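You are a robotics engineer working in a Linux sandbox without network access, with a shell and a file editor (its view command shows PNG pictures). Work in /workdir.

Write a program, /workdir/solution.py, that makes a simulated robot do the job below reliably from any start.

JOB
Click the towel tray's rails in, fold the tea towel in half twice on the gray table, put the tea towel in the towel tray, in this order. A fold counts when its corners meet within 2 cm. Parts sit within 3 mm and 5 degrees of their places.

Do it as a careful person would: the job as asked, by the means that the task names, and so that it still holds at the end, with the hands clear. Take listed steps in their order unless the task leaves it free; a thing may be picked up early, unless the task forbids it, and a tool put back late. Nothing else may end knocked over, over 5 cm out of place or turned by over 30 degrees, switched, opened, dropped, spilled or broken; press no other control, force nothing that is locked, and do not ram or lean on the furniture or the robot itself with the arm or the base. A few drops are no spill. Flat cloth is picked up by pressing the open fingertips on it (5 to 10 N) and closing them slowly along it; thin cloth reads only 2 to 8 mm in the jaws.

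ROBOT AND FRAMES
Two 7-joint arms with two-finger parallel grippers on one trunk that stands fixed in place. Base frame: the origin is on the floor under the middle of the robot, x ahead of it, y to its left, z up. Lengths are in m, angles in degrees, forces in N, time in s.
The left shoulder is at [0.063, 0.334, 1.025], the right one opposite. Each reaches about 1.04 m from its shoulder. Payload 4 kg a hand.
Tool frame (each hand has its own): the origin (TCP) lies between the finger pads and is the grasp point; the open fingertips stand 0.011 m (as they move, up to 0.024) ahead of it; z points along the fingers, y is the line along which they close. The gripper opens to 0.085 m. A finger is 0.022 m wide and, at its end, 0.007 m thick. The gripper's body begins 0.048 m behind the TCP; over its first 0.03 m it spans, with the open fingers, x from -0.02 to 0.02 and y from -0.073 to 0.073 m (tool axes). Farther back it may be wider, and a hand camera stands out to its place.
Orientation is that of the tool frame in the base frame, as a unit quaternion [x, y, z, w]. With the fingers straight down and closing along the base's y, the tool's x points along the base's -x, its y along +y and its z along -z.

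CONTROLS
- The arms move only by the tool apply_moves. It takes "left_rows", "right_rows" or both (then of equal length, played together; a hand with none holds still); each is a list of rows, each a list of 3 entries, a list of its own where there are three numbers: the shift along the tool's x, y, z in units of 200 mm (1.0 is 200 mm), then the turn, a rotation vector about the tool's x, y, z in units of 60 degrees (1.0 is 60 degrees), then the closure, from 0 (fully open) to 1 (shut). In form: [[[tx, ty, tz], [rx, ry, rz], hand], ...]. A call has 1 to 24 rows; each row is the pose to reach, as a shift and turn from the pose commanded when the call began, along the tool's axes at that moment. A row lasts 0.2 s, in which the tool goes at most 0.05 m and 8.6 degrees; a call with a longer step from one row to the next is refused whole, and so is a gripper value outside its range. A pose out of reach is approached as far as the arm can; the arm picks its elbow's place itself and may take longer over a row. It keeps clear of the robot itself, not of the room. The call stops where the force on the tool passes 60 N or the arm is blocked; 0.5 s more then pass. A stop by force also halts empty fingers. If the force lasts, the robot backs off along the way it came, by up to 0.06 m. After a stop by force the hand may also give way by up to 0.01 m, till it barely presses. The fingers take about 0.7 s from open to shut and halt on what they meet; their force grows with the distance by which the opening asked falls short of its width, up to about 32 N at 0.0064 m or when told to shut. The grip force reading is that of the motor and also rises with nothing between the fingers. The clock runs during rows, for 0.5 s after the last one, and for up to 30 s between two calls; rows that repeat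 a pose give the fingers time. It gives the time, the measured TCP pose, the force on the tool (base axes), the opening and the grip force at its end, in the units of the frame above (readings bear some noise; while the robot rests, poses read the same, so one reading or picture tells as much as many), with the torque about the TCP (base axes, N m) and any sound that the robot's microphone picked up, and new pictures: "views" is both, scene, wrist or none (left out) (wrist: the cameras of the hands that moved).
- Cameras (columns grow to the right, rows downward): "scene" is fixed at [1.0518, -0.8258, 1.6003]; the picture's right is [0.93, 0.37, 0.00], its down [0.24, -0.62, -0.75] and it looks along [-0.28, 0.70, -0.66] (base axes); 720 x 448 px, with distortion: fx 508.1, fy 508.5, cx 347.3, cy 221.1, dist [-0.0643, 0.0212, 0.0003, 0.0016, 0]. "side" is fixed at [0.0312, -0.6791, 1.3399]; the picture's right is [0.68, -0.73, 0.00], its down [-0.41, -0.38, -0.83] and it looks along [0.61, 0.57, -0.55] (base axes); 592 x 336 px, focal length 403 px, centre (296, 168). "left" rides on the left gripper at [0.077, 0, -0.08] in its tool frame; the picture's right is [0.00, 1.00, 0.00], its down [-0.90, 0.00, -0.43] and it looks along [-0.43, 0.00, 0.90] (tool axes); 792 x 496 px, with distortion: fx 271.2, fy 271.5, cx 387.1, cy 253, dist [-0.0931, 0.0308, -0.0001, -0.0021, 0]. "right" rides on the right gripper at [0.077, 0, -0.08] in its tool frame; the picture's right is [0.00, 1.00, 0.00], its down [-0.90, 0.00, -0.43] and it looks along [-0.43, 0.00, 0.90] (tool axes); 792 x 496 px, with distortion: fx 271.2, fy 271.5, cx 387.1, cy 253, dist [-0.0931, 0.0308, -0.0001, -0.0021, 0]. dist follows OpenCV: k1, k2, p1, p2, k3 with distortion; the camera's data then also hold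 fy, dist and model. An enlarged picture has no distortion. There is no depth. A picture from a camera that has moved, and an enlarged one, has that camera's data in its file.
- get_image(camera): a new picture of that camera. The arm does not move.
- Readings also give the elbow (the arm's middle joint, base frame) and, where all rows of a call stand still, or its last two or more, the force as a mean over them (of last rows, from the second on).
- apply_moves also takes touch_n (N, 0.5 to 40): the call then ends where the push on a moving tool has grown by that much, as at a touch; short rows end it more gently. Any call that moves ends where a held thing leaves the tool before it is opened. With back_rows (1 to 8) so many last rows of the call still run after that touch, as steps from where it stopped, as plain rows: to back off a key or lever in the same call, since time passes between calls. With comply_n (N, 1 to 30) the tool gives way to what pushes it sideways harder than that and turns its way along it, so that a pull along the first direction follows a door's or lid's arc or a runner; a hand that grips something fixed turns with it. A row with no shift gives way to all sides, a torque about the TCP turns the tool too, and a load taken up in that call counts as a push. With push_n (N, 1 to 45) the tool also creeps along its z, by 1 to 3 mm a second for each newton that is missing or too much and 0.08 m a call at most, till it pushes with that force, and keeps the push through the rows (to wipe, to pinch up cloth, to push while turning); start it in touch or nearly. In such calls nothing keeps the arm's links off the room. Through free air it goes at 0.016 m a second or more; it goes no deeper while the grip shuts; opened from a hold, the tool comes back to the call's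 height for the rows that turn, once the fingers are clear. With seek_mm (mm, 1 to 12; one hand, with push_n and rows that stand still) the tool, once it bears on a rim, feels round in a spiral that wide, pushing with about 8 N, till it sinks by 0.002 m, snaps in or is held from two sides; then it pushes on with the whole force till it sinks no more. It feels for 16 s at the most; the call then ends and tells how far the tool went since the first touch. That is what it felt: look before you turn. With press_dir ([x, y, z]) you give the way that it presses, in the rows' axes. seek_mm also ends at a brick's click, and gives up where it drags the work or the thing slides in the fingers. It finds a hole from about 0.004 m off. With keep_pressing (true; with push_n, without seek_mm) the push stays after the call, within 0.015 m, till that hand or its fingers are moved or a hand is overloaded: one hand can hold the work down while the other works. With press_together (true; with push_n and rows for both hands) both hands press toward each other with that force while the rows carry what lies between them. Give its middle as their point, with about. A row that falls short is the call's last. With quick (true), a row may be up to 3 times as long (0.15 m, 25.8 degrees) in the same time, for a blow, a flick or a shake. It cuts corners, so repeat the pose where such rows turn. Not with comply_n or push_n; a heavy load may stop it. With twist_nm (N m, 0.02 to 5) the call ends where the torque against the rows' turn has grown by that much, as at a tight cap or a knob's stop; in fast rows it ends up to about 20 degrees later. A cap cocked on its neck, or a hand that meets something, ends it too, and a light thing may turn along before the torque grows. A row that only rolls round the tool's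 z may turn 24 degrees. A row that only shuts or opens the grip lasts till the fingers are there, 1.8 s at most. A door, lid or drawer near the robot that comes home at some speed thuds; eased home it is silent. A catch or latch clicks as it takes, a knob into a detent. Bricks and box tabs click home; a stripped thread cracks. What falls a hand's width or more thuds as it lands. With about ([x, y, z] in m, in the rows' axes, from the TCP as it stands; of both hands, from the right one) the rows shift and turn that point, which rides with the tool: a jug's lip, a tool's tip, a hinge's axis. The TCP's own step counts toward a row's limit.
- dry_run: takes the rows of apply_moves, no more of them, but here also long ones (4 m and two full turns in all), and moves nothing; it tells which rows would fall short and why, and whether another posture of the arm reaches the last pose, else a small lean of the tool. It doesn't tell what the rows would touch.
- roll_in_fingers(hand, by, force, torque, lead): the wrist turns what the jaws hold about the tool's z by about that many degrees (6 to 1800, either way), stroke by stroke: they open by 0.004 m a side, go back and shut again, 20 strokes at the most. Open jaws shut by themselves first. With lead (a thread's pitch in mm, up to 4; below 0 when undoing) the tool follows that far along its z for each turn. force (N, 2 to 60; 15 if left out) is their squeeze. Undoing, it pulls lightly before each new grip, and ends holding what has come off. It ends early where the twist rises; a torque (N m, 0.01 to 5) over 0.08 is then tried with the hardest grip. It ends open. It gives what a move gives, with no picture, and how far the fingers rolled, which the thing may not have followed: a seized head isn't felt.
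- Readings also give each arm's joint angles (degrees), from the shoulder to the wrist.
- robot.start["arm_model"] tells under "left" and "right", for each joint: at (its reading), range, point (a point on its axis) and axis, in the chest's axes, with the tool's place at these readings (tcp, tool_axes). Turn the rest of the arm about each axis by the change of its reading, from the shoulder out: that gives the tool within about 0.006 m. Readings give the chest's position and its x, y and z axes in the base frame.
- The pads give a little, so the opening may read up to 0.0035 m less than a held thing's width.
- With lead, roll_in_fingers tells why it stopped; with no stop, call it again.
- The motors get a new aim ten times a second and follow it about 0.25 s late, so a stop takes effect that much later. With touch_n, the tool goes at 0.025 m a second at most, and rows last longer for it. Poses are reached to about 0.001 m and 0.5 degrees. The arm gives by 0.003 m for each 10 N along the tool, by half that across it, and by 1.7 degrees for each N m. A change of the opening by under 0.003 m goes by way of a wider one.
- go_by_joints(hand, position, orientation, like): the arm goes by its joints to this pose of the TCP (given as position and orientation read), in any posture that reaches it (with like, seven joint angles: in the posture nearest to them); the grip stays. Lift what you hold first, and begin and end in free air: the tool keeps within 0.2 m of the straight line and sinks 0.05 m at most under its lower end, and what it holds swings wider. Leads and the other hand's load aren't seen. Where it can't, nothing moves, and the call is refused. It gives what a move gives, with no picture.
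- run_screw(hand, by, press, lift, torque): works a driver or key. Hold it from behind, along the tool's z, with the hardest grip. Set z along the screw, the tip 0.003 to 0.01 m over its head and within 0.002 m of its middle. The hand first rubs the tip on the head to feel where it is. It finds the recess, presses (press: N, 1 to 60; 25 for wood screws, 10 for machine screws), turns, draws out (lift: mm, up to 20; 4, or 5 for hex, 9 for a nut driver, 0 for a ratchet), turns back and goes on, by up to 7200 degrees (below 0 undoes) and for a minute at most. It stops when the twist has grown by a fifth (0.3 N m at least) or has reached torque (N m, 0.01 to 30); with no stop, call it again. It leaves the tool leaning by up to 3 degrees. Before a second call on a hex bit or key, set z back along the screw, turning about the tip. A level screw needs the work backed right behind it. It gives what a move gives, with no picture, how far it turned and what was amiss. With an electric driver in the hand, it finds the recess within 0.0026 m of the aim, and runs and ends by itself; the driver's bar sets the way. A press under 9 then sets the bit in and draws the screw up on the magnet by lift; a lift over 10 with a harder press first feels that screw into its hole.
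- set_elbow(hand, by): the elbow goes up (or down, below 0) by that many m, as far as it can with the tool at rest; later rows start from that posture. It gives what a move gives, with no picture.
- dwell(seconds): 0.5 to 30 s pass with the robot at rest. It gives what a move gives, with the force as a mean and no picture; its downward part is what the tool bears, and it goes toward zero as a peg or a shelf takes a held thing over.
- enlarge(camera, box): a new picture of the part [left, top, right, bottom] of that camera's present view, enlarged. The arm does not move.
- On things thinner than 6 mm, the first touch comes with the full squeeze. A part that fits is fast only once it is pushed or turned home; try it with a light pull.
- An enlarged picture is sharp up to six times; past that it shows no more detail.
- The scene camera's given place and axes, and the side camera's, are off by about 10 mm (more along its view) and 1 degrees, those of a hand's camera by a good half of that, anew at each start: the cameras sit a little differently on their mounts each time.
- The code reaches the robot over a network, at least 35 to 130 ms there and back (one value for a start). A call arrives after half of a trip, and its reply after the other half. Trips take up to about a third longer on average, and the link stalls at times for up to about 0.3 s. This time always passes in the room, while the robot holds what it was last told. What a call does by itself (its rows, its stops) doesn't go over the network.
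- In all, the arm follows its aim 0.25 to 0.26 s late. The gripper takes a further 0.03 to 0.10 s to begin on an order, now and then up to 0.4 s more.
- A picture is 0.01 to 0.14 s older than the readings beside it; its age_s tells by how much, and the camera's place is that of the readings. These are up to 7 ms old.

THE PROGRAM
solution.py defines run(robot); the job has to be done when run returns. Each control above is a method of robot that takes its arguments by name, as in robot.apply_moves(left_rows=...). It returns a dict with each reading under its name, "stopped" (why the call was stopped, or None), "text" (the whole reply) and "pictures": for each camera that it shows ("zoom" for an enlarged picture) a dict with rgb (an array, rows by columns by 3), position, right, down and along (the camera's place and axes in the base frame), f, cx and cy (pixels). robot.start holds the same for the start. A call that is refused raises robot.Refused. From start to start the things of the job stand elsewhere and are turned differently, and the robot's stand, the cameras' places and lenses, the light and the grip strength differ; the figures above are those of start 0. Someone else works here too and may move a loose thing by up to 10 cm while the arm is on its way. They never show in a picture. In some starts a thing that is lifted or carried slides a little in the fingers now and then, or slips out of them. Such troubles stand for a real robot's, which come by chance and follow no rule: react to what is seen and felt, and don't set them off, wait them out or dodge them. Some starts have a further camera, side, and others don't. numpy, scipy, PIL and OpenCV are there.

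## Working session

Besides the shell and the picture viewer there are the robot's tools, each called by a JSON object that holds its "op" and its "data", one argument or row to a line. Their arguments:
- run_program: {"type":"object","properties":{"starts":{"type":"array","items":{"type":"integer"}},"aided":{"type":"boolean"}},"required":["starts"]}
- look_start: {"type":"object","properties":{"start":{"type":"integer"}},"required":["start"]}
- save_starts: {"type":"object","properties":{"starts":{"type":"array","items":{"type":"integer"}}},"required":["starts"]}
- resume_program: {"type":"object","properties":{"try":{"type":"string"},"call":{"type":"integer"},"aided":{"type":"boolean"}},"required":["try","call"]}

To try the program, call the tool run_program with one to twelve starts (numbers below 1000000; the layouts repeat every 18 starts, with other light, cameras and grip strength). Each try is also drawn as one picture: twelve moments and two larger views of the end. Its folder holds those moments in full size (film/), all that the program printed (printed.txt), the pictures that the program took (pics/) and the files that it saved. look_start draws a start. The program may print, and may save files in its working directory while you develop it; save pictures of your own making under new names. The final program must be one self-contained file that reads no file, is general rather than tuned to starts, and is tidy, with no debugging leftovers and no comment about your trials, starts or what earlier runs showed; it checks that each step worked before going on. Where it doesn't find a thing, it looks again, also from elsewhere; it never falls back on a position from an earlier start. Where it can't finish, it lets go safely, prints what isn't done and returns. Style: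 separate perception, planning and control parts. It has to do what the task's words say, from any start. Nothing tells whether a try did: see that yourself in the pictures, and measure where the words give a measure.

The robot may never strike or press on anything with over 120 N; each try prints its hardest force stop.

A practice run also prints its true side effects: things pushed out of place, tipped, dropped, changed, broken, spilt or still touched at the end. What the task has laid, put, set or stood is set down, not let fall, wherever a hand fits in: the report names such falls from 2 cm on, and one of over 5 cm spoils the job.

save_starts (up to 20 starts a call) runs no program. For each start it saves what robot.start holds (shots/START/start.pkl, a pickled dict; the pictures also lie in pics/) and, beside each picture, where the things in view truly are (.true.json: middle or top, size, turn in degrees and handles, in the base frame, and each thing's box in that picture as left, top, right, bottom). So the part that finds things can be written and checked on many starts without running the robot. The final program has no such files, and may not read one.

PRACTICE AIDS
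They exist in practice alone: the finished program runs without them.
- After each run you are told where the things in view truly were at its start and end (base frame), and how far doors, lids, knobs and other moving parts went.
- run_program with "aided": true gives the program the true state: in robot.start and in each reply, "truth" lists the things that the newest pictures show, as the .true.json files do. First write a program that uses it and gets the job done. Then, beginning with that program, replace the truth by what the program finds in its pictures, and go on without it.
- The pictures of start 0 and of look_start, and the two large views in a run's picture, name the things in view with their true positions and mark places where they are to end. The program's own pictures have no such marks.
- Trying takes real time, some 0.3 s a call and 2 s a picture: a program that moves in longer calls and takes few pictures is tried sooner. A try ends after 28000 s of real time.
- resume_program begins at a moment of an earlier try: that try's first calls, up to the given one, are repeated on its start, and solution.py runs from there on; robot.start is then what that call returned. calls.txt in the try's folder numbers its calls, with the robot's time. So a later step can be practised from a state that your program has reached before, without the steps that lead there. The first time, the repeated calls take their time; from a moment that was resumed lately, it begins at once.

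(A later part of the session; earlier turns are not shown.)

```bash
cd /workdir; wc -l src/*; grep SURVEY runs/095_start23/log.txt | head -5 | cut -c1-700; grep SURVEY runs/095_start26/log.txt | head -5 | cut -c1-700; ./tws 095_start*
```

```text
    16 src/00_head.py
    73 src/10_geom.py
   134 src/20_view.py
   295 src/22_parts.py
   111 src/24_towel.py
   288 src/40_plan.py
   254 src/42_plan_towel.py
   152 src/60_ctl.py
   198 src/70_bench.py
   290 src/72_rails.py
   333 src/74_towel.py
    12 src/90_run.py
  2156 total
SURVEY Table(front=np.float64(0.496), left=np.float64(0.538)) tray [ 0.7094 -0.3509] -0.1 set() stand (0.739,0.506,1,0.28) (0.668,0.449,-9,0.2) (0.727,-0.109,-35,0.2) (0.745,0.316,42,0.2) stray
SURVEY Table(front=np.float64(0.496), left=np.float64(0.538)) tray [ 0.6055 -0.3471] -0.5 {0, 1, 2} stand (0.670,0.449,-9,0.2) stray
SURVEY Table(front=np.float64(0.496), left=np.float64(0.538)) tray [ 0.6057 -0.3471] -0.5 {0, 1, 2} stand (0.669,0.449,-9,0.2) stray
SURVEY Table(front=np.float64(0.496), left=np.float64(0.538)) tray [ 0.6058 -0.3471] -0.5 {0, 1, 2} stand (0.669,0.449,-9,0.2) stray
SURVEY Table(front=np.float64(0.496), left=np.float64(0.538)) tray [ 0.6056 -0.3472] -0.4 {0, 1, 2} stand (0.666,0.450,-9,0.2) stray
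SURVEY Table(front=np.float64(0.496), left=np.float64(0.29600000000000004)) tray [ 0.7108 -0.4494] -0.0 set() stand (0.741,-0.209,-23,0.2) (0.730,0.211,9,0.2) stray (0.735,0.303,-10,0.28)
SURVEY Table(front=np.float64(0.496), left=np.float64(0.29600000000000004)) tray [ 0.7109 -0.4492] -0.0 set() stand stray (0.465,0.001,88,0.28) (0.426,0.055,88,0.2) (0.559,0.125,80,0.28) (0.658,-0.173,-24,0.28)
SURVEY Table(front=np.float64(0.496), left=np.float64(0.29600000000000004)) tray [ 0.7108 -0.4495] -0.0 set() stand (0.562,0.074,-90,0.28) (0.729,0.211,9,0.2) (0.741,-0.209,-23,0.2) stray
SURVEY Table(front=np.float64(0.496), left=np.float64(0.29600000000000004)) tray [ 0.6016 -0.4517] -0.5 {0, 1, 2} stand stray
SURVEY Table(front=np.float64(0.496), left=np.float64(0.29600000000000004)) tray [ 0.6015 -0.4513] -0.4 {0, 1, 2} stand strayTraceback (most recent call last):
  File "/workdir/./tws", line 4, in <module>
    L=open(f'/workdir/runs/{r}/log.txt').read().split('\n'); c=None; out=[]; n=0; pulls=[]; last=''
      ~~~~^^^^^^^^^^^^^^^^^^^^^^^^^^^^^^
FileNotFoundError: [Errno 2] No such file or directory: '/workdir/runs/095_start*/log.txt'
```

```bash
cd /workdir; cat src/00_head.py src/10_geom.py src/20_view.py src/22_parts.py
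```

```text
"""Assemble the towel tray, fold the tea towel twice and lay it in the tray.

The file has four parts: perception (pictures to poses), planning (poses to grasps and paths),
control (paths to robot calls) and the job itself, which checks each step before the next.
Lengths are in metres, angles in degrees and forces in newtons, in the robot's base frame.
"""
import itertools
from contextlib import suppress
from dataclasses import dataclass, replace

import cv2
import numpy as np
from scipy import ndimage
from scipy.optimize import least_squares
from scipy.spatial.transform import Rotation

# Dimensions of the things.
TABLE_Z = 0.74
RAIL_THICKNESS, RAIL_HEIGHT = 0.012, 0.034
SHORT, LONG = 0.20, 0.28
TRAY_HALF = np.array([0.16, 0.135])
TRAY_FLOOR, TRAY_RIM = 0.009, 0.015
SLOT_INSET, SLOT_WALL = 0.009, 0.0036
TOWEL = np.array([0.476, 0.336])
STRIPE = 0.011

UP = np.array([0.0, 0.0, 1.0])


def heading(angle):
    """The level unit vector that points at this angle."""
    return np.array([np.cos(np.radians(angle)), np.sin(np.radians(angle))])


def angle_of(vector):
    return np.degrees(np.arctan2(vector[1], vector[0]))


def wrap(angle, period=360.0):
    return (angle + period / 2) % period - period / 2


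def norm(vector):
    return np.linalg.norm(vector, axis=-1)


def unit(vector):
    return vector / np.maximum(norm(vector), 1e-12)[..., None]


def above(xy, height):
    """The point at this height over a place on the table."""
    return np.array([xy[0], xy[1], TABLE_Z + height])


@dataclass(frozen=True)
class Box:
    """A box: its middle and heading, half sizes, heights over the table, and how steeply it climbs ahead."""
    xy: np.ndarray
    yaw: float
    half: np.ndarray
    foot: float
    top: float
    slope: float = 0.0

    @property
    def axes(self):
        return np.array([heading(self.yaw), heading(self.yaw + 90)])

    @property
    def length(self):
        return 2 * self.half[0]

    @property
    def centre(self):
        return above(self.xy, (self.foot + self.top) / 2)

    def at(self, along, across=0.0):
        return self.xy + np.array([along, across]) @ self.axes

    def distance(self, points):
        """Signed level distance from points to the footprint."""
        excess = np.abs((np.asarray(points)[..., :2] - self.xy) @ self.axes.T) - self.half
        return norm(np.maximum(excess, 0)) + np.minimum(excess.max(axis=-1), 0)

    def shifted(self, step):
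        return replace(self, xy=self.xy + step[:2], yaw=self.yaw + step[2])


# ---------------------------------------------------------------------------------------------
# Perception
# ---------------------------------------------------------------------------------------------

class View:
    """A picture with its camera, and the colour classes of its pixels."""

    def __init__(self, picture, finger_gap=None, mount_error=np.zeros(6)):
        self.given_origin = np.array(picture["position"], float)
        self.given_axes = np.array([picture["right"], picture["down"], picture["along"]], float)
        self.matrix = np.array([[picture["f"], 0, picture["cx"]],
                                [0, picture.get("fy", picture["f"]), picture["cy"]], [0, 0, 1]], float)
        self.distortion = np.array(picture.get("dist", np.zeros(5)), float)
        self.correct(mount_error)
        self.colour = self._balanced(np.asarray(picture["rgb"], np.float32))
        smooth = cv2.GaussianBlur(self.colour, (0, 0), 0.8)
        self.hue, self.saturation, self.value = cv2.split(cv2.cvtColor(smooth, cv2.COLOR_RGB2HSV))
        self.clear = np.ones(self.hue.shape, bool) if finger_gap is None else ~self._fingers(finger_gap)

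    def correct(self, mount_error):
        """Apply the camera's shift and turn on its mount, both in the camera's own axes."""
        self.origin = self.given_origin + mount_error[:3] @ self.given_axes
        self.axes = Rotation.from_rotvec(mount_error[3:], degrees=True).as_matrix().T @ self.given_axes

    def _balanced(self, rgb):
        """Scale the colours so that the gray table reads (1, 1, 1)."""
        x, y = np.meshgrid(np.linspace(0.52, 0.92, 40), np.linspace(-0.5, 0.45, 95))
        pixels, seen = self.project(np.stack([x, y, np.full_like(x, TABLE_Z)], -1), rgb.shape)
        samples = rgb[pixels[seen][:, 1].astype(int), pixels[seen][:, 0].astype(int)]
        samples = samples[(samples.min(axis=1) > 0.72 * samples.max(axis=1)) & (samples.max(axis=1) > 85)]
        if len(samples) < 30:
            samples = rgb.reshape(-1, 3)
        level = samples.mean(axis=1, keepdims=True) + 1
        return rgb / (np.median(samples / level, axis=0) * np.median(level)).astype(np.float32)

    def _fingers(self, gap):
        """The pixels that the hand's own fingers may cover."""
        v, u = np.indices(self.hue.shape)
        x = np.abs(u - self.matrix[0, 2]) / self.matrix[0, 0]
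        y = (v - self.matrix[1, 2]) / self.matrix[1, 1]
        return y > np.where(x < 5 * gap - 0.14, 0.55, 0.09 + 0.58 * np.maximum(x - 5 * gap - 0.13, 0))

    @property
    def dark_wood(self):
        hue = wrap(self.hue)
        return (hue > -10) & (hue < 28.5) & (self.saturation > np.interp(hue, [16, 28], [0.12, 0.18]))

    @property
    def light_wood(self):
        return (self.hue >= 28.5) & (self.hue < 62) & (self.saturation > 0.2)

    @property
    def greenness(self):
        """About 1 on the towel's green, and 0 on gray, white and wood."""
        red, green, blue = cv2.split(cv2.GaussianBlur(self.colour, (0, 0), 0.7))
        return np.clip((green - red) / (green + 0.1) / 0.3, 0, 1) * (green > blue - 0.02)

    def project(self, points, shape=None):
        """Pixels of these points, and which of them lie within the picture."""
        rows, columns = (shape or self.colour.shape)[:2]
        local = (points - self.origin) @ self.axes.T
        depth = np.maximum(local[..., 2], 1e-3)
        x, y = local[..., 0] / depth, local[..., 1] / depth
        r2 = x * x + y * y
        k1, k2, p1, p2, k3 = self.distortion
        gain = 1 + r2 * (k1 + r2 * (k2 + r2 * k3))
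        u = self.matrix[0, 0] * (x * gain + 2 * p1 * x * y + p2 * (r2 + 2 * x * x)) + self.matrix[0, 2]
        v = self.matrix[1, 1] * (y * gain + 2 * p2 * x * y + p1 * (r2 + 2 * y * y)) + self.matrix[1, 2]
        seen = (local[..., 2] > 0.01) & (u >= 1) & (u <= columns - 2) & (v >= 1) & (v <= rows - 2)
        return np.clip(np.stack([u, v], -1), -1e4, 1e4).astype(np.float32), seen

    def slant(self, points):
        """How far these points lie to the side of the camera, for each metre below it."""
        return norm(points[..., :2] - self.origin[:2]) / (self.origin[2] - points[..., 2])

    def sight_lines(self, pixels):
        """Directions through these pixels, in the camera's axes."""
        flat = cv2.undistortPointsIter(np.asarray(pixels, float).reshape(-1, 1, 2), self.matrix,
                                       self.distortion, None, None, (3, 40, 1e-6)).reshape(-1, 2)
        return np.column_stack([flat, np.ones(len(flat))])

    def meet(self, lines, height):
        """Where sight lines cross the level at this height over the table."""
        rays = lines @ self.axes
        reach = (TABLE_Z + height - self.origin[2]) / np.minimum(rays[:, 2], -1e-3)
        return self.origin[:2] + rays[:, :2] * reach[:, None]

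    def sample(self, image, points):
        """The image's values at these points, and where they can be trusted."""
        pixels, seen = self.project(points)
        seen &= cv2.remap(self.clear.astype(np.uint8), pixels, None, cv2.INTER_NEAREST) > 0
        return cv2.remap(image.astype(np.float32), pixels, None, cv2.INTER_LINEAR), seen

    def covered(self, boxes, margin):
        """The pixels that these boxes cover when grown by a margin."""
        mask = np.zeros(self.hue.shape, np.uint8)
        for box in boxes:
            cuts = np.linspace(-1, 1, 9) * (box.half[0] + margin)
            for ends in zip(cuts, cuts[1:]):
                pixels, seen = self.project(np.array([above(box.at(along, side * (box.half[1] + margin)), height)
                                                      for along in ends for side in (-1, 1)
                                                      for height in (box.foot, box.top)]))
                if seen.any():
                    cv2.fillConvexPoly(mask, np.round(cv2.convexHull(pixels)).astype(np.int32), 1)
        return mask > 0

    def outline(self, mask):
        """Sight lines along the border between a wooden thing and the bare table, finer than a pixel."""
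        contours, _ = cv2.findContours(mask.astype(np.uint8), cv2.RETR_LIST, cv2.CHAIN_APPROX_NONE)
        contours = [contour[:, 0] for contour in contours if len(contour) > 60]
        if not contours:
            return np.zeros((0, 3))
        pixels = np.concatenate(contours)[:30000]
        rise_v, rise_u = np.gradient(cv2.GaussianBlur(mask.astype(np.float32), (0, 0), 1.5))
        outward = -unit(np.column_stack([rise[pixels[:, 1], pixels[:, 0]] for rise in (rise_u, rise_v)]))
        steps = np.arange(-3.5, 4.6, 0.25)
        probes = (pixels[:, None] + outward[:, None] * steps[:, None]).astype(np.float32)
        warmth = cv2.remap(cv2.GaussianBlur(self.colour[..., 0] - self.colour[..., 2], (0, 0), 0.6),
                           probes, None, cv2.INTER_LINEAR)
        clear = cv2.remap(self.clear.astype(np.uint8), probes, None, cv2.INTER_NEAREST).all(axis=1)
        inside, outside = warmth[:, :4].mean(axis=1), warmth[:, -4:].mean(axis=1)
        good = clear & (np.abs(outside) < 0.06) & (inside - outside > 0.08)
        if not good.any():
            return np.zeros((0, 3))
        share = (warmth[good] - outside[good, None]) / (inside - outside)[good, None]
        offset = steps[0] - 0.125 + 0.25 * np.clip((share - 0.2) / 0.4, 0, 1).sum(axis=1)
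        return self.sight_lines(pixels[good] + outward[good] * offset[:, None])

    def misses(self, lines, boxes):
        """By how much each sight line passes by the nearest of these boxes (below zero: through it)."""
        return np.min([box.distance(self.meet(lines, height)) for box in boxes
                       for height in np.linspace(box.foot, box.top, 2 + int((box.top - box.foot) / 0.004))], axis=0)


GLARE_SLANT = 1.2


def carve(views, masks, points):
    """The points that some view shows, and none denies, to be filled. Flat sight lines may glare, and do not count."""
    filled, known = True, False
    for view, mask in zip(views, masks):
        share, seen = view.sample(mask, points)
        seen &= view.slant(points) < GLARE_SLANT
        filled, known = filled & ((share > 0.3) | ~seen), known | seen
    return filled & known


class Grid:
    """A map of the table: rows run along x and columns along y."""

    def __init__(self, cell):
        self.cell = cell
        self.corner = np.array([0.40, -0.70])
        self.xy = self.corner + cell * np.moveaxis(np.indices((round(0.60 / cell), round(1.40 / cell))), 0, -1)

    def level(self, height):
        return np.dstack([self.xy, np.full(self.xy.shape[:2], TABLE_Z + height)])

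    def index(self, points):
        cells = np.round((np.asarray(points)[..., :2] - self.corner) / self.cell).astype(int)
        return tuple(np.moveaxis(np.clip(cells, 0, np.array(self.xy.shape[:2]) - 1), -1, 0))

    def carve(self, views, masks, heights):
        """The cells that are filled at all these heights."""
        return np.all([carve(views, masks, self.level(height)) for height in heights], axis=0)


MAP = Grid(0.002)


def largest_patch(mask):
    labels, count = ndimage.label(mask)
    return labels == 1 + np.argmax(np.bincount(labels.ravel())[1:]) if count else mask


@dataclass(frozen=True)
class Table:
    """The part of the table to work on, from its front and left edges."""
    front: float
    left: float

    @property
    def back(self):
        return self.front + 0.44

    @property
    def right(self):
        return self.left - 1.085

    @property
    def wall(self):
        return self.left + 0.03

    @property
    def area(self):
        """The map cells where a rail may be."""
        x, y = np.moveaxis(MAP.xy, -1, 0)
        return (x < self.back) & (y > self.right - 0.05) & (y < self.wall)


def find_table(views, things):
    """The first straight edges, seen alike in all views, that lie outside the given things."""
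    def first_edge(axis, span, start, direction):
        places = MAP.xy[:, 0, 0] if axis == 0 else MAP.xy[0, :, 1]
        lengthwise = MAP.xy[..., 1 - axis]
        profiles = []
        for view in views:
            colour, seen = view.sample(view.colour, MAP.level(0.0))
            seen &= view.sample(view.saturation, MAP.level(0.0))[0] < 0.16
            seen = ndimage.binary_erosion(seen, iterations=4) & (lengthwise > span[0]) & (lengthwise < span[1])
            shade = ndimage.gaussian_filter1d(np.log(colour.mean(axis=2) + 0.05), 5, axis=1 - axis)
            step = np.minimum(np.abs(ndimage.gaussian_filter1d(shade, 0.8, axis=axis, order=1)), 0.03)
            count = seen.sum(axis=1 - axis)
            profiles.append(np.ma.array((step * seen).sum(axis=1 - axis) / np.maximum(count, 1), mask=count < 30))
        strength = np.ma.mean(np.ma.stack(profiles), axis=0).filled(0) * ((places - start) * direction > 0)
        peaks = places[(strength == ndimage.maximum_filter1d(strength, 7)) & (strength >= 0.5 * strength.max())]
        return peaks[0] if direction > 0 else peaks[-1]

    middles = np.array([thing.xy for thing in things])
    front = first_edge(0, (middles[:, 1].min(), middles[:, 1].max()), middles[:, 0].min() - 0.02, -1)
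    left = first_edge(1, (front + 0.03, front + 0.42), middles[:, 1].max(), 1)
    return Table(front, left)


def tray_at(xy, yaw):
    return Box(np.array(xy, float), wrap(yaw, 180), TRAY_HALF, 0.0, TRAY_FLOOR)


def tray_solid(tray):
    """The tray's board, and the two blocks that its slots' rims span."""
    outer = TRAY_HALF - SLOT_INSET + RAIL_THICKNESS / 2 + SLOT_WALL
    rims = ([outer[0], SHORT / 2 + SLOT_WALL], [LONG / 2 + SLOT_WALL, outer[1]])
    return [tray] + [replace(tray, half=np.array(half), foot=TRAY_FLOOR, top=TRAY_RIM) for half in rims]


def railed_tray_solid(tray):
    """The same with the two blocks that the four rails span."""
    outer = TRAY_HALF - SLOT_INSET + RAIL_THICKNESS / 2
    return tray_solid(tray) + [replace(tray, half=np.array(half), foot=TRAY_RIM, top=TRAY_FLOOR + RAIL_HEIGHT)
                               for half in ([outer[0], SHORT / 2], [LONG / 2, outer[1]])]


def rail_at(xy, yaw, length, foot=0.0, standing=True):
    width, height = (RAIL_THICKNESS, RAIL_HEIGHT) if standing else (RAIL_HEIGHT, RAIL_THICKNESS)
    return Box(np.array(xy, float), yaw, np.array([length, width]) / 2, foot, foot + height)


def stands(rail):
    return rail.half[1] < RAIL_THICKNESS


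def seats(tray):
    """Where the four rails belong, in the order of the tray's leaflet: short ones first."""
    end, side = TRAY_HALF - SLOT_INSET
    return [rail_at(tray.at(-end), tray.yaw + 90, SHORT, TRAY_FLOOR),
            rail_at(tray.at(end), tray.yaw + 90, SHORT, TRAY_FLOOR),
            rail_at(tray.at(0, -side), tray.yaw, LONG, TRAY_FLOOR),
            rail_at(tray.at(0, side), tray.yaw, LONG, TRAY_FLOOR)]


def find_tray(view):
    """The tray's rough place, or None if too little of it shows."""
    wood = MAP.carve([view], [view.light_wood], [TRAY_FLOOR])
    patch = largest_patch(ndimage.binary_opening(wood, iterations=3))
    if patch.sum() * MAP.cell ** 2 < 0.03:
        return None
    middle, sides, yaw = cv2.minAreaRect((MAP.xy[patch] * 1000).astype(np.float32))
    return tray_at(np.array(middle) / 1000, yaw if sides[0] > sides[1] else yaw + 90)


def fit_outline(views, lines, thing, solid, reach):
    """Shift and turn a thing till its solid fits the outlines. Also tells what share of them it then meets."""
    lines = [found[np.abs(view.misses(found, solid(thing))) < reach] for view, found in zip(views, lines)]
    if sum(map(len, lines)) < 40:
        return thing, 0.0

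    def misses(step):
        boxes = solid(thing.shifted(step[:3] * [1e-3, 1e-3, 1]))
        return np.concatenate([view.misses(found, boxes) * 1e3 - step[3] for view, found in zip(views, lines)])

    step = np.zeros(4)
    for loss, scale in (("soft_l1", 3.0), ("cauchy", 1.0)):
        step = least_squares(lambda s: np.append(misses(s), s * [0.05, 0.05, 0.05, 3]), step,
                             loss=loss, f_scale=scale, max_nfev=40).x
    return thing.shifted(step[:3] * [1e-3, 1e-3, 1]), np.mean(np.abs(misses(step)) < 1.5)


def measure_tray(view, rough, railed):
    """The tray's exact place, and how well it fits. Once all rails are in, they hide the board's edges."""
    mask, solid = (view.light_wood | view.dark_wood, railed_tray_solid) if railed else (view.light_wood, tray_solid)
    return fit_outline([view], [view.outline(mask)], rough, solid, 0.03)


def find_mount_error(views, tray, tray_known):
    """How a hand's camera sits on its mount, from several views of the tray; with the tray and the misfit."""
    lines = [view.outline(view.light_wood)[::4] for view in views]
    lines = [found[np.abs(view.misses(found, tray_solid(tray))) < 0.03] for view, found in zip(views, lines)]
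    units = np.array([1e-3, 1e-3, 1e-3, 1, 1, 1, 1e-3, 1e-3, 1])
    trust = np.array([0.06] * 3 + [0.6] * 3 + [5.0 if tray_known else 0.001] * 3 + [2.0])

    def misses(step):
        boxes = tray_solid(tray.shifted((step[:9] * units)[6:]))
        for view in views:
            view.correct((step[:9] * units)[:6])
        return np.concatenate([view.misses(found, boxes) * 1e3 - step[9] for view, found in zip(views, lines)])

    if min(map(len, lines)) < 20:
        return np.zeros(6), tray, np.inf
    step = np.zeros(10)
    for loss, scale in (("soft_l1", 1.0), ("cauchy", 0.5)):
        step = least_squares(lambda s: np.append(misses(s), s * trust), step, loss=loss, f_scale=scale, max_nfev=60).x
    misfit = np.percentile(np.abs(misses(step)), 85) * 1e-3
    return (step[:9] * units)[:6], tray.shifted((step[:9] * units)[6:]), misfit


def longest_run(values, gap):
    values = np.sort(values)
    return max(np.split(values, np.flatnonzero(np.diff(values) > gap) + 1), key=len)


def rail_length(seen_length):
    return LONG if seen_length > (SHORT + LONG) / 2 else SHORT


def straight_strips(points, width):
    """Pick straight strips out of map points, longest first, as (middle, heading, length)."""
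    strips = []
    while len(points) * MAP.cell ** 2 > 0.05 * RAIL_THICKNESS:
        bins = np.arange(-1.5, 1.5, MAP.cell)
        votes = np.array([ndimage.gaussian_filter1d(np.histogram(points @ heading(yaw + 90), bins)[0].astype(float),
                                                    0.3 * width / MAP.cell) for yaw in np.arange(0.5, 180)])
        turn, place = np.unravel_index(np.argmax(votes), votes.shape)
        yaw, offset = turn + 0.5, bins[place]
        across, along = points @ heading(yaw + 90) - offset, points @ heading(yaw)
        run = longest_run(along[np.abs(across) < width / 3], width)
        if len(run) < 10:
            break
        own = (np.abs(across) < width / 2 + 0.005) & (along > run[0] - 0.004) & (along < run[-1] + 0.004)
        if run[-1] - run[0] > 0.1 and own.sum() * MAP.cell ** 2 > 0.6 * RAIL_THICKNESS * (run[-1] - run[0]):
            strips.append(((run[0] + run[-1]) / 2 * heading(yaw) + (offset + across[own].mean()) * heading(yaw + 90),
                           wrap(yaw, 180), rail_length(run[-1] - run[0])))
        points = points[~own]
    return strips


def alongside(rail, other):
    """Whether most of one rail runs within a finger's width of the other."""
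    return max(np.mean(second.distance([first.at(along) for along in np.linspace(-1, 1, 11) * first.half[0]]) < 0.018)
               for first, second in ((rail, other), (other, rail))) > 0.6


def stands_free(views, rail, others):
    """Whether the views show dark wood all over this rail, and none beside it but that of the others."""
    for view in views:
        body = view.covered([rail], -0.002) & view.clear
        if body.sum() > 300 and view.slant(rail.centre) < GLARE_SLANT \
                and abs((view.origin[:2] - rail.xy) @ rail.axes[1]) < 0.8 * (view.origin[2] - TABLE_Z):
            beside = view.covered([rail], 0.011) & ~view.covered([rail, *others], 0.004) & view.clear
            if view.dark_wood[body].mean() < 0.7 or view.dark_wood[beside].mean() > 0.27:
                return False
    return True


def find_standing_rails(views, area, fitted):
    """The loose rails that stand on edge in this area of the table."""
    masks = [ndimage.binary_dilation(view.dark_wood) for view in views]
    lines = [view.outline(view.dark_wood)[::2] for view in views]
    rails = []
    for strip in straight_strips(MAP.xy[MAP.carve(views, masks, [0.010, 0.032]) & area], RAIL_THICKNESS):
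        rail, quality = fit_outline(views, lines, rail_at(*strip), lambda box: [box], 0.009)
        if quality > 0.6 and not any(alongside(rail, other) for other in rails + fitted):
            rails.append(rail)
    return [rail for rail in rails if stands_free(views, rail, rails + fitted)]


def find_stray_rails(views, area, known):
    """Roughly where the rails are that lie flat, or on top of something."""
    masks = [view.dark_wood & ~view.covered(known, 0.004) for view in views]
    cells = np.any([MAP.carve(views, masks, [height]) for height in np.arange(0.006, 0.08, 0.012)], axis=0)
    rails = []
    for strip in straight_strips(MAP.xy[ndimage.binary_opening(cells, iterations=2) & area], RAIL_HEIGHT):
        rail = rail_at(*strip, foot=0.015, standing=False)
        if not any(alongside(rail, other) for other in rails):
            rails.append(rail)
    return rails


def measure_stray_rail(views, rough, others):
    """A rail that lies anyhow, from where several views see its middle line. None if they do not show it."""
    along, across = np.meshgrid(np.arange(-0.24, 0.24, 0.004), np.arange(-0.055, 0.055, 0.001), indexing="ij")
    level = np.dstack([rough.xy + np.dstack([along, across]) @ rough.axes, np.full(along.shape, rough.centre[2])])
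    sightings = []
    for view in views:
        dark, seen = view.sample(view.dark_wood, level)
        doubtful = ndimage.binary_dilation(~seen | (view.sample(view.covered(others, 0.003), level)[0] > 0),
                                           border_value=1)
        camera = (view.origin[:2] - rough.xy) @ rough.axes[1]
        for row in np.flatnonzero(((dark > 0.5) & ~doubtful).sum(axis=1) > 8):
            run = longest_run(np.flatnonzero((dark[row] > 0.5) & ~doubtful[row]), 3)
            if 8 < np.ptp(run) < 50 and not doubtful[row, [run[0] - 1, run[-1] + 1]].any():
                middle = across[row, run[[0, -1]]].mean()
                slant = (camera - middle) / (view.origin[2] - rough.centre[2])
                sightings.append((along[row, 0], middle, slant, np.ptp(across[row, run])))
    if len(sightings) < 30:
        return None
    places, middles, slants, widths = np.array(sightings).T
    terms = np.column_stack([np.ones_like(places), places, -slants, -slants * places])
    offset, turn, rise, climb = least_squares(lambda line: np.append(terms @ line - middles, 0.01 * line), np.zeros(4),
                                              loss="soft_l1", f_scale=0.0005).x
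    steps = along[:, 0]
    axis = np.column_stack([rough.xy + np.column_stack([steps, offset + turn * steps]) @ rough.axes,
                            rough.centre[2] + rise + climb * steps])
    run = longest_run(np.flatnonzero(carve(views, [view.dark_wood for view in views], axis[None])), 4)
    if len(run) < 25:
        return None
    start, end = axis[run[[0, -1]]]
    standing = np.median(widths - (RAIL_HEIGHT + RAIL_THICKNESS) / 2 * (1 + np.abs(slants))) < 0
    foot = (start[2] + end[2]) / 2 - TABLE_Z - (RAIL_HEIGHT if standing else RAIL_THICKNESS) / 2
    rail = rail_at((start + end)[:2] / 2, angle_of(end - start), rail_length(norm(end - start)), 0.0, standing)
    return rail if foot < 0.003 else replace(rail, foot=foot, top=foot + rail.top, slope=np.degrees(np.arctan(climb)))


def wood_along(view, rail):
    """The share of this rail's top, as far as the view shows it, that is dark wood."""
    line = np.array([[above(rail.at(along), rail.top - 0.005) for along in np.linspace(-0.93, 0.93, 60) * rail.half[0]]])
    dark, seen = view.sample(view.dark_wood, line)
    return dark[seen].mean() if seen.sum() > 10 else 1.0
```

```bash
cd /workdir; cat src/24_towel.py src/40_plan.py 
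```

```text
def closed(cells, radius):
    """The cells with all gaps narrower than twice the radius filled."""
    return ndimage.distance_transform_edt(ndimage.distance_transform_edt(~cells) < radius / MAP.cell) >= radius / MAP.cell


def green_cells(view, height):
    """The map cells that show the towel's green checks, and all that the view shows."""
    green, seen = view.sample(view.greenness, MAP.level(height))
    return ndimage.binary_opening((green > 0.55) & seen), seen


def towel_cells(view, height, checks, seen):
    """The map cells that the towel covers, its pale stripes included."""
    level = MAP.level(height)
    if not checks.any():
        return checks
    away = ndimage.distance_transform_edt(~checks) * MAP.cell
    plain = seen & ~ndimage.binary_dilation(view.sample(view.light_wood | view.dark_wood, level)[0] > 0.5, iterations=2)
    red, green, blue = cv2.split(view.sample(cv2.GaussianBlur(view.colour, (0, 0), 0.7), level)[0])
    bare = (plain & (away > 1.3 * STRIPE) & (green > 0.5)).astype(float)

    def excess(values):
        return values - ndimage.gaussian_filter(values * bare, 4) / (ndimage.gaussian_filter(bare, 4) + 1e-6)

    paleness = excess((2 * green - red - blue) / (green + 0.1)) / 0.12 + np.clip(excess(green) - 0.1, 0, 1) / 0.2
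    cells = closed(checks | ndimage.binary_opening(plain & (away < 1.25 * STRIPE) & (paleness > 0.55)), STRIPE)
    return ndimage.binary_fill_holes(largest_patch(cells))


def polygon_area(points):
    x, y = np.moveaxis(np.asarray(points), -1, 0)
    return (x * np.roll(y, -1, -1) - y * np.roll(x, -1, -1)).sum(axis=-1) / 2


class Sheet:
    """The towel as seen from above. Its corners run anticlockwise: near left, near right, far right, far left."""

    def __init__(self, cells, checks):
        self.cells, self.checks = cells, checks
        self.area = cells.sum() * MAP.cell ** 2
        self.middle = MAP.xy[cells].mean(axis=0)
        self.depth = ndimage.distance_transform_edt(cells) * MAP.cell
        contours, _ = cv2.findContours(cells.astype(np.uint8), cv2.RETR_EXTERNAL, cv2.CHAIN_APPROX_NONE)
        outline = MAP.corner + MAP.cell * max(contours, key=len)[:, 0, ::-1]
        self.outline = outline if polygon_area(outline) > 0 else outline[::-1]
        self.corners = np.array([self._sharpened(index) for index in self._widest_four()])
        self.facing(0)

    def facing(self, yaw):
        """Count the corners as seen when looking this way."""
        ahead, left = heading(yaw), heading(yaw + 90)
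        self.corners = max((np.roll(self.corners, turn, 0) for turn in range(4)),
                           key=lambda c: (c[0] - c[1] + c[3] - c[2]) @ left + (c[2] - c[1] + c[3] - c[0]) @ ahead)
        return self

    def _widest_four(self):
        """The four points of the outline that span the most area."""
        hull = np.sort(cv2.convexHull((self.outline * 1000).astype(np.float32), returnPoints=False).ravel())
        fours = np.array(list(itertools.combinations(hull[::1 + len(hull) // 50], 4)))
        return fours[np.argmax(polygon_area(self.outline[fours]))]

    def _sharpened(self, index):
        """Where the edges on either side of a blunt corner meet, if they are straight."""
        lines = []
        for side in (-1, 1):
            edge = self.outline.take(index + side * np.arange(6, 30), axis=0, mode="wrap")
            normal = np.linalg.svd(edge - edge.mean(axis=0))[2][1]
            normal *= np.sign(normal @ (edge.mean(axis=0) - self.middle))
            lines.append([*normal, normal @ edge.mean(axis=0) + MAP.cell / 2])
        meeting = np.linalg.lstsq(np.array(lines)[:, :2], np.array(lines)[:, 2], rcond=None)[0]
        return meeting if norm(meeting - self.outline[index]) < 0.012 else self.outline[index]

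    @property
    def yaw(self):
        return angle_of(self.corners[2:].sum(axis=0) - self.corners[:2].sum(axis=0))

    def between(self, first, second):
        return (self.corners[first] + self.corners[second]) / 2

    def span(self, first, second):
        return norm(self.corners[first] - self.corners[second])

    def side(self, first, second):
        """The middle of the outline between two corners, whatever the corners themselves do."""
        away = norm(self.outline - self.between(first, second))
        return np.median(self.outline[away < away.min() + 0.3 * self.span(first, second)], axis=0)

    def raggedness(self):
        """How far the outline strays from the straight sides between the corners."""
        sides = (self.corners * 1000).astype(np.float32)
        return max(abs(cv2.pointPolygonTest(sides, tuple(point * 1000), True)) for point in self.outline) / 1000

    def inside(self, point, depth):
        """The place nearest to a point that lies at least this far within the outline."""
        places = MAP.xy[self.depth >= min(depth, self.depth.max())]
        return places[np.argmin(norm(places - point))]

    def matches(self, view):
        """Whether a close view shows the checks where they were."""
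        checks, seen = green_cells(view, 0.002)
        near = seen & (norm(MAP.xy - view.origin[:2]) < 0.12) & ndimage.maximum_filter(self.cells | checks, 9)
        return near.any() and np.mean((checks == self.checks)[near]) > 0.78


def find_towel(view, height=0.002, beyond=0.0):
    """The towel at this height over the table, or the part of it that lies beyond some x."""
    checks, seen = green_cells(view, height)
    cells = towel_cells(view, height, checks & (MAP.xy[..., 0] > beyond), seen)
    return Sheet(cells, checks) if cells.sum() * MAP.cell ** 2 > 0.008 else None


# ---------------------------------------------------------------------------------------------
# Planning
# ---------------------------------------------------------------------------------------------

HANDS = ("left", "right")
SHOULDER = {"left": np.array([0.06, 0.332, 1.025]), "right": np.array([0.06, -0.332, 1.025])}
WRIST_REACH = (0.27, 0.722)
UPPER_ARM, FOREARM, WRIST_TO_TCP = 0.42, 0.315, 0.31
TIP = 0.024
FINGER_HALF_WIDTH = 0.011
FULL_OPENING = 0.085
CAMERA_IN_TOOL = np.array([0.077, 0.0, -0.08])


@dataclass(frozen=True)
class Pose:
    position: np.ndarray
    axes: np.ndarray

    def moved(self, shift):
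        return Pose(self.position + shift, self.axes)

    def raised(self, height):
        return self.moved(height * UP)

    def turned(self, pivot, axis_yaw, angle):
        """The pose turned about a level axis through a point."""
        turn = turning(angle * np.append(heading(axis_yaw), 0))
        return Pose(pivot + turn @ (self.position - pivot), turn @ self.axes)

    def swung(self, xy, angle):
        """The pose turned about the upright axis through a place."""
        turn, pivot = turning(angle * UP), above(xy, 0)
        return Pose(pivot + turn @ (self.position - pivot), turn @ self.axes)

    def backed(self, distance):
        return self.moved(-distance * self.axes[:, 2])

    def point(self, local):
        return self.position + np.asarray(local) @ self.axes.T

    def turn_to(self, other):
        """The rotation vector, in this pose's axes, that leads to the other pose."""
        return Rotation.from_matrix(self.axes.T @ other.axes).as_rotvec(degrees=True)

    def toward(self, other, share):
        return Pose(self.position + share * (other.position - self.position),
                    self.axes @ turning(share * self.turn_to(other)))


def turning(rotation_vector):
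    return Rotation.from_rotvec(rotation_vector, degrees=True).as_matrix()


def hand_axes(yaw, lean=0.0, toward=None):
    """Fingers down with the camera on the side `yaw`, then leaned so that they point to the side `toward`."""
    toward = yaw if toward is None else toward
    return turning(lean * np.append(heading(toward - 90), 0)) @ turning(yaw * UP) @ np.diag([1.0, -1.0, -1.0])


def within_reach(hand, pose, spare=0.0):
    stretch = norm(pose.point([0, 0, -WRIST_TO_TCP]) - SHOULDER[hand])
    return WRIST_REACH[0] <= stretch <= WRIST_REACH[1] - spare


def camera_over(xy, height, axes):
    """The pose that holds the hand's camera at this height over a place."""
    return Pose(above(xy, height) - axes @ CAMERA_IN_TOOL, axes)


def hand_hull(pose, opening):
    """Points on the outside of the knuckles, the camera and the wrist."""
    knuckle = 0.062 + 0.13 * opening
    return pose.point([[x, side * y, z] for side in (-1, 1) for x, y, z in (
        (0.02, knuckle, -0.048), (-0.02, knuckle, -0.048), (0.1, 0.03, -0.075), (0.06, 0.03, -0.06),
        (-0.06, 0.03, -0.11), (0.08, 0.05, -0.16), (-0.05, 0.05, -0.16), (0.05, 0.06, -0.33), (-0.05, 0.06, -0.33))])


def elbow_circle(hand, pose):
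    """The middle and radius of the circle on which the elbow can lie, and its upward and outward directions."""
    arm = pose.point([0, 0, -WRIST_TO_TCP]) - SHOULDER[hand]
    line, stretch = unit(arm), norm(arm)
    ahead = min((UPPER_ARM ** 2 - FOREARM ** 2 + stretch ** 2) / (2 * stretch), UPPER_ARM)
    upward = unit(UP - line[2] * line)
    outward = np.cross(upward, line) * np.sign(SHOULDER[hand][1])
    return SHOULDER[hand] + ahead * line, np.sqrt(UPPER_ARM ** 2 - ahead ** 2), np.array([upward, outward])


def elbow_at(hand, pose, swing=0.0):
    middle, radius, directions = elbow_circle(hand, pose)
    return middle + radius * heading(swing) @ directions


def elbow_swing(hand, pose, elbow):
    """How far the elbow has swung from straight up: outward above zero, inward below."""
    middle, _, directions = elbow_circle(hand, pose)
    return angle_of(directions @ (elbow - middle))


def arm_spheres(hand, pose):
    """Centres and radii of spheres that hold the hand and the arm, with the elbow up."""
    parts = np.array([(0, 0, 0.005, 0.02), (0, 0.04, -0.05, 0.03), (0, -0.04, -0.05, 0.03), (0.075, 0, -0.08, 0.035),
                      (-0.01, 0, -0.11, 0.055), (0.015, 0, -0.17, 0.065), (0, 0, -0.24, 0.05), (0, 0, -0.31, 0.055)])
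    wrist, elbow = pose.point([0, 0, -WRIST_TO_TCP]), elbow_at(hand, pose)
    links = np.vstack([np.linspace(wrist, elbow, 6), np.linspace(elbow, SHOULDER[hand], 6)])
    return np.vstack([pose.point(parts[:, :3]), links]), np.append(parts[:, 3], np.full(len(links), 0.06))


def clearance(poses):
    """The room between the two arms."""
    (left, left_radii), (right, right_radii) = (arm_spheres(hand, poses[hand]) for hand in HANDS)
    return (norm(left[:, None] - right) - left_radii[:, None] - right_radii).min()


def usable(hand, pose, table, opening=0.0, spare=0.0):
    """Whether the arm reaches this pose without winding up its wrist or meeting the wall."""
    twist = wrap(angle_of(pose.axes[:, 1]) + 90 - angle_of(pose.position - SHOULDER[hand]))
    return within_reach(hand, pose, spare) and abs(twist) < 135 and hand_hull(pose, opening)[:, 1].max() < table.wall


def viewing_pose(hand, xy, height, table=None, yaw=0.0):
    """A pose whose camera looks down on a place, from as nearly above it as the arm and the wall allow."""
    xy = np.array([max(xy[0], 0.47), xy[1]])
    outward = angle_of(xy - SHOULDER[hand][:2])
    for shortfall in np.arange(0, 0.4, 0.01):
        axes = turning(min(200 * shortfall, 15) * np.append(heading(outward - 90), 0)) @ hand_axes(yaw, 18)
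        pose = camera_over(xy - shortfall * heading(outward), height, axes)
        if table is not None:
            pose = pose.moved([0, min(0, table.wall - 0.02 - hand_hull(pose, FULL_OPENING)[:, 1].max()), 0])
        if within_reach(hand, pose, 0.01):
            break
    return pose


def parking_pose(hand):
    return Pose(np.array([0.58, 0.33 if hand == "left" else -0.42, 1.04]), hand_axes(0, 25))


def sideways_pose(hand):
    """Where a hand waits with its fingers level, one above the other."""
    side = np.sign(SHOULDER[hand][1])
    return Pose(np.array([0.72, 0.2 * side, 1.08]), turning([0, -82, 0]) @ hand_axes(-90 * side, 35))


@dataclass(frozen=True)
class RailGrip:
    """How a hand holds a rail: where along it, leaning along it, and rolled away from the wall at the pick."""
    hand: str
    yaw: float
    shift: float
    lean: float
    roll: float
    opening: float

    def pose(self, rail):
        height = 0.038 if stands(rail) else 0.025 + 0.004 * abs(np.sin(np.radians(self.lean)))
        return Pose(above(rail.at(self.shift), rail.foot + height), hand_axes(rail.yaw, self.lean))

    def pick_pose(self, rail):
        pose = self.pose(replace(rail, yaw=self.yaw))
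        return pose.turned(above(rail.xy, rail.foot), self.yaw, self.roll).turned(rail.centre, rail.yaw - 90, rail.slope)

    def poses_at(self, place, table):
        """The usable poses that put the rail at this place, either way round, least twisted first."""
        yaws = sorted((wrap(place.yaw), wrap(place.yaw + 180)), key=lambda yaw: abs(yaw - wrap(self.yaw)))
        poses = [self.pose(replace(place, yaw=yaw)) for yaw in yaws]
        return [pose for pose in poses if usable(self.hand, pose, table, self.opening)
                and within_reach(self.hand, pose.raised(0.05))]


def rail_grips(hand, rail, neighbours, table, shifts=(0, -0.02, 0.02, -0.04, 0.04, -0.07, 0.07)):
    """The ways for this hand to take a rail, plainest first."""
    grips = []
    for flip, shift, lean, roll, play in itertools.product(
            (0, 180), shifts, (0, 10, -10, 20, 30, 40), (0, 20, -20), (0.011, 0.007, 0.004)):
        if roll and (play < 0.01 or not stands(rail)):
            continue
        grip = RailGrip(hand, wrap(rail.yaw + flip), shift, lean, roll, 2 * (rail.half[1] + (0.014 if roll else play)))
        pose = grip.pick_pose(rail)
        fingers = pose.point([[x, side * (grip.opening / 2 + y), z] for x in (-0.012, 0.012) for side in (-1, 1)
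                              for y in (0, 0.008) for z in (0, TIP)])
        room = min([other.distance(fingers).min() for other in neighbours if other.top > rail.foot + 0.005] + [0.006])
        if room > 0 and usable(hand, pose, table, grip.opening) and within_reach(hand, pose.raised(0.05)):
            cost = abs(lean) / 10 + 60 * abs(shift) + abs(roll) / 4 + abs(grip.yaw) / 150 - 150 * play - 600 * room
            grips.append((cost, grip))
    return [grip for _, grip in sorted(grips, key=lambda entry: entry[0])]


def resting_places(length, occupied, table, near):
    """Free places where a rail can stand within the right hand's plain reach, roomiest first."""
    room = ndimage.distance_transform_edt(~occupied) * MAP.cell
    places = []
    for x, y, yaw in itertools.product(np.arange(0.05, 0.26, 0.015), np.arange(-0.26, 0.13, 0.02), range(-90, 90, 15)):
        place = rail_at([table.front + x, y], yaw, length)
        line = np.array([place.at(along) for along in np.linspace(-0.5, 0.5, 9) * length])
        free = min(room[MAP.index(line)].min(), room[MAP.index(place.xy)] - 0.015,
                   line[:, 0].min() - table.front + 0.005, 0.06)
        if free > 0.015 and within_reach("right", Pose(above(place.xy, 0.09), hand_axes(0)), 0.005):
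            places.append((0.03 * norm(place.xy - near) - free, place))
    return [place for _, place in sorted(places, key=lambda entry: entry[0])]


def handover(grip, rail, heights, table):
    """How a rail that is held flat passes to the other hand, which then has it on edge.

    Both hands lean 45 degrees toward each other. Gives the rail's place, the taker's grip and both poses.
    """
    def height_under(xy):
        return heights[Box(xy, 0, np.array([rail.half[0] + 0.02, 0.12]), 0, 0).distance(MAP.xy) < 0].max()

    xy = min((np.array([table.front + x, y]) for x in (0.08, 0.12) for y in np.arange(-0.12, 0.13, 0.03)),
             key=lambda xy: height_under(xy) + 0.1 * abs(xy[1]) - 0.1 * xy[0])
    level = height_under(xy) + 0.035
    knuckles = grip.shift - 0.07 * np.sin(np.radians(grip.lean))
    shift = min((shift for shift in np.arange(-0.08, 0.085, 0.005)
                 if min(abs(shift - grip.shift), abs(shift - knuckles)) > 0.052), key=lambda shift: abs(shift - 0.001))
    taker = RailGrip(other_hand(grip.hand), 0.0, shift, 0.0, 0.0, 0.045)
    flat = rail_at(xy, 0.0, rail.length, level - RAIL_THICKNESS / 2, standing=False)
    upright = rail_at(xy, 0.0, rail.length, level - RAIL_HEIGHT / 2)
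    return upright, taker, {each.hand: each.pose(held).turned(held.centre, 0, -45 * np.sign(SHOULDER[each.hand][1]))
                            for each, held in ((grip, flat), (taker, upright))}


def edge_turned_up(grip):
    """The side of a rail, taken flat with this grip, that is on top after the handover."""
    return heading(grip.yaw - 90 * np.sign(SHOULDER[grip.hand][1]))


def roomier_side(rail, heights, table):
    """The direction across a standing rail in which it can best be laid flat."""
    def crowding(side):
        line = np.array([rail.at(along, 0.045 * side) for along in np.linspace(-1, 1, 15) * rail.half[0]])
        return heights[MAP.index(line)].mean() + max(0, table.front + 0.05 - line[:, 0].mean())

    return min((-1, 1), key=crowding) * rail.axes[1]


def freeing_shift(rail, neighbours, table):
    """The shift that takes a hemmed-in rail farthest from its neighbours and the table's edges."""
    def room(shift):
        line = np.array([rail.at(along) for along in np.linspace(-1, 1, 15) * rail.half[0]]) + shift
        gaps = np.min([other.distance(line) for other in neighbours], axis=0)
        x, y = rail.xy + shift
        return (min(gaps[5:10].max(), x - table.front, table.back - 0.1 - x, table.left - 0.05 - y, y - table.right)
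                + 3 * min(0, gaps.min() - rail.half[1]))

    return max((0.05 * heading(angle) for angle in range(0, 360, 20)), key=room)


def carrying_lift(start, goal, length, heights):
    """How far a rail must be lifted to pass over all that stands between two poses."""
    passed = np.zeros(heights.shape, bool)
    for share in np.linspace(0, 1, 40):
        pose = start.toward(goal, share)
        along = heading(angle_of(pose.axes[:, 1]) + 90)
        passed[MAP.index(pose.position[:2] + np.outer(np.linspace(-0.7, 0.7, 30) * length, along))] = True
    return heights[ndimage.maximum_filter(passed, 15)].max() + 0.02


def drawn_in(hand, pose):
    """The pose, shifted toward the shoulder as far as is needed to reach it."""
    arm = pose.point([0, 0, -WRIST_TO_TCP]) - SHOULDER[hand]
    return pose.moved(-np.append(unit(arm[:2]), 0) * 1.05 * max(0, norm(arm) - WRIST_REACH[1]))


def swing(hand, start, goal):
    """Poses from start to goal that turn the wrist through its middle range and stay within reach."""
    yaws = [wrap(angle_of(pose.axes[:, 1]) + 90) for pose in (start, goal)]
    level = [Pose(pose.position, pose.axes @ turning(yaw * UP)) for pose, yaw in zip((start, goal), yaws)]
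    poses = []
    for share in (0.25, 0.5, 0.75):
        pose = level[0].toward(level[1], share)
        poses.append(drawn_in(hand, Pose(pose.position, pose.axes @ turning(-np.interp(share, [0, 1], yaws) * UP))))
    return [start, *poses, goal]


def other_hand(hand):
    return HANDS[1 - HANDS.index(hand)]


def shift_into_reach(seat):
    """How the tray must slide for the right hand to come straight down on this seat."""
    for pull in np.arange(0, 0.25, 0.01):
        if within_reach("right", Pose(above(seat.xy - [pull, 0], 0.1), hand_axes(0)), 0.006 if pull else 0.001):
            break
    return np.array([-pull, 0.0])
```

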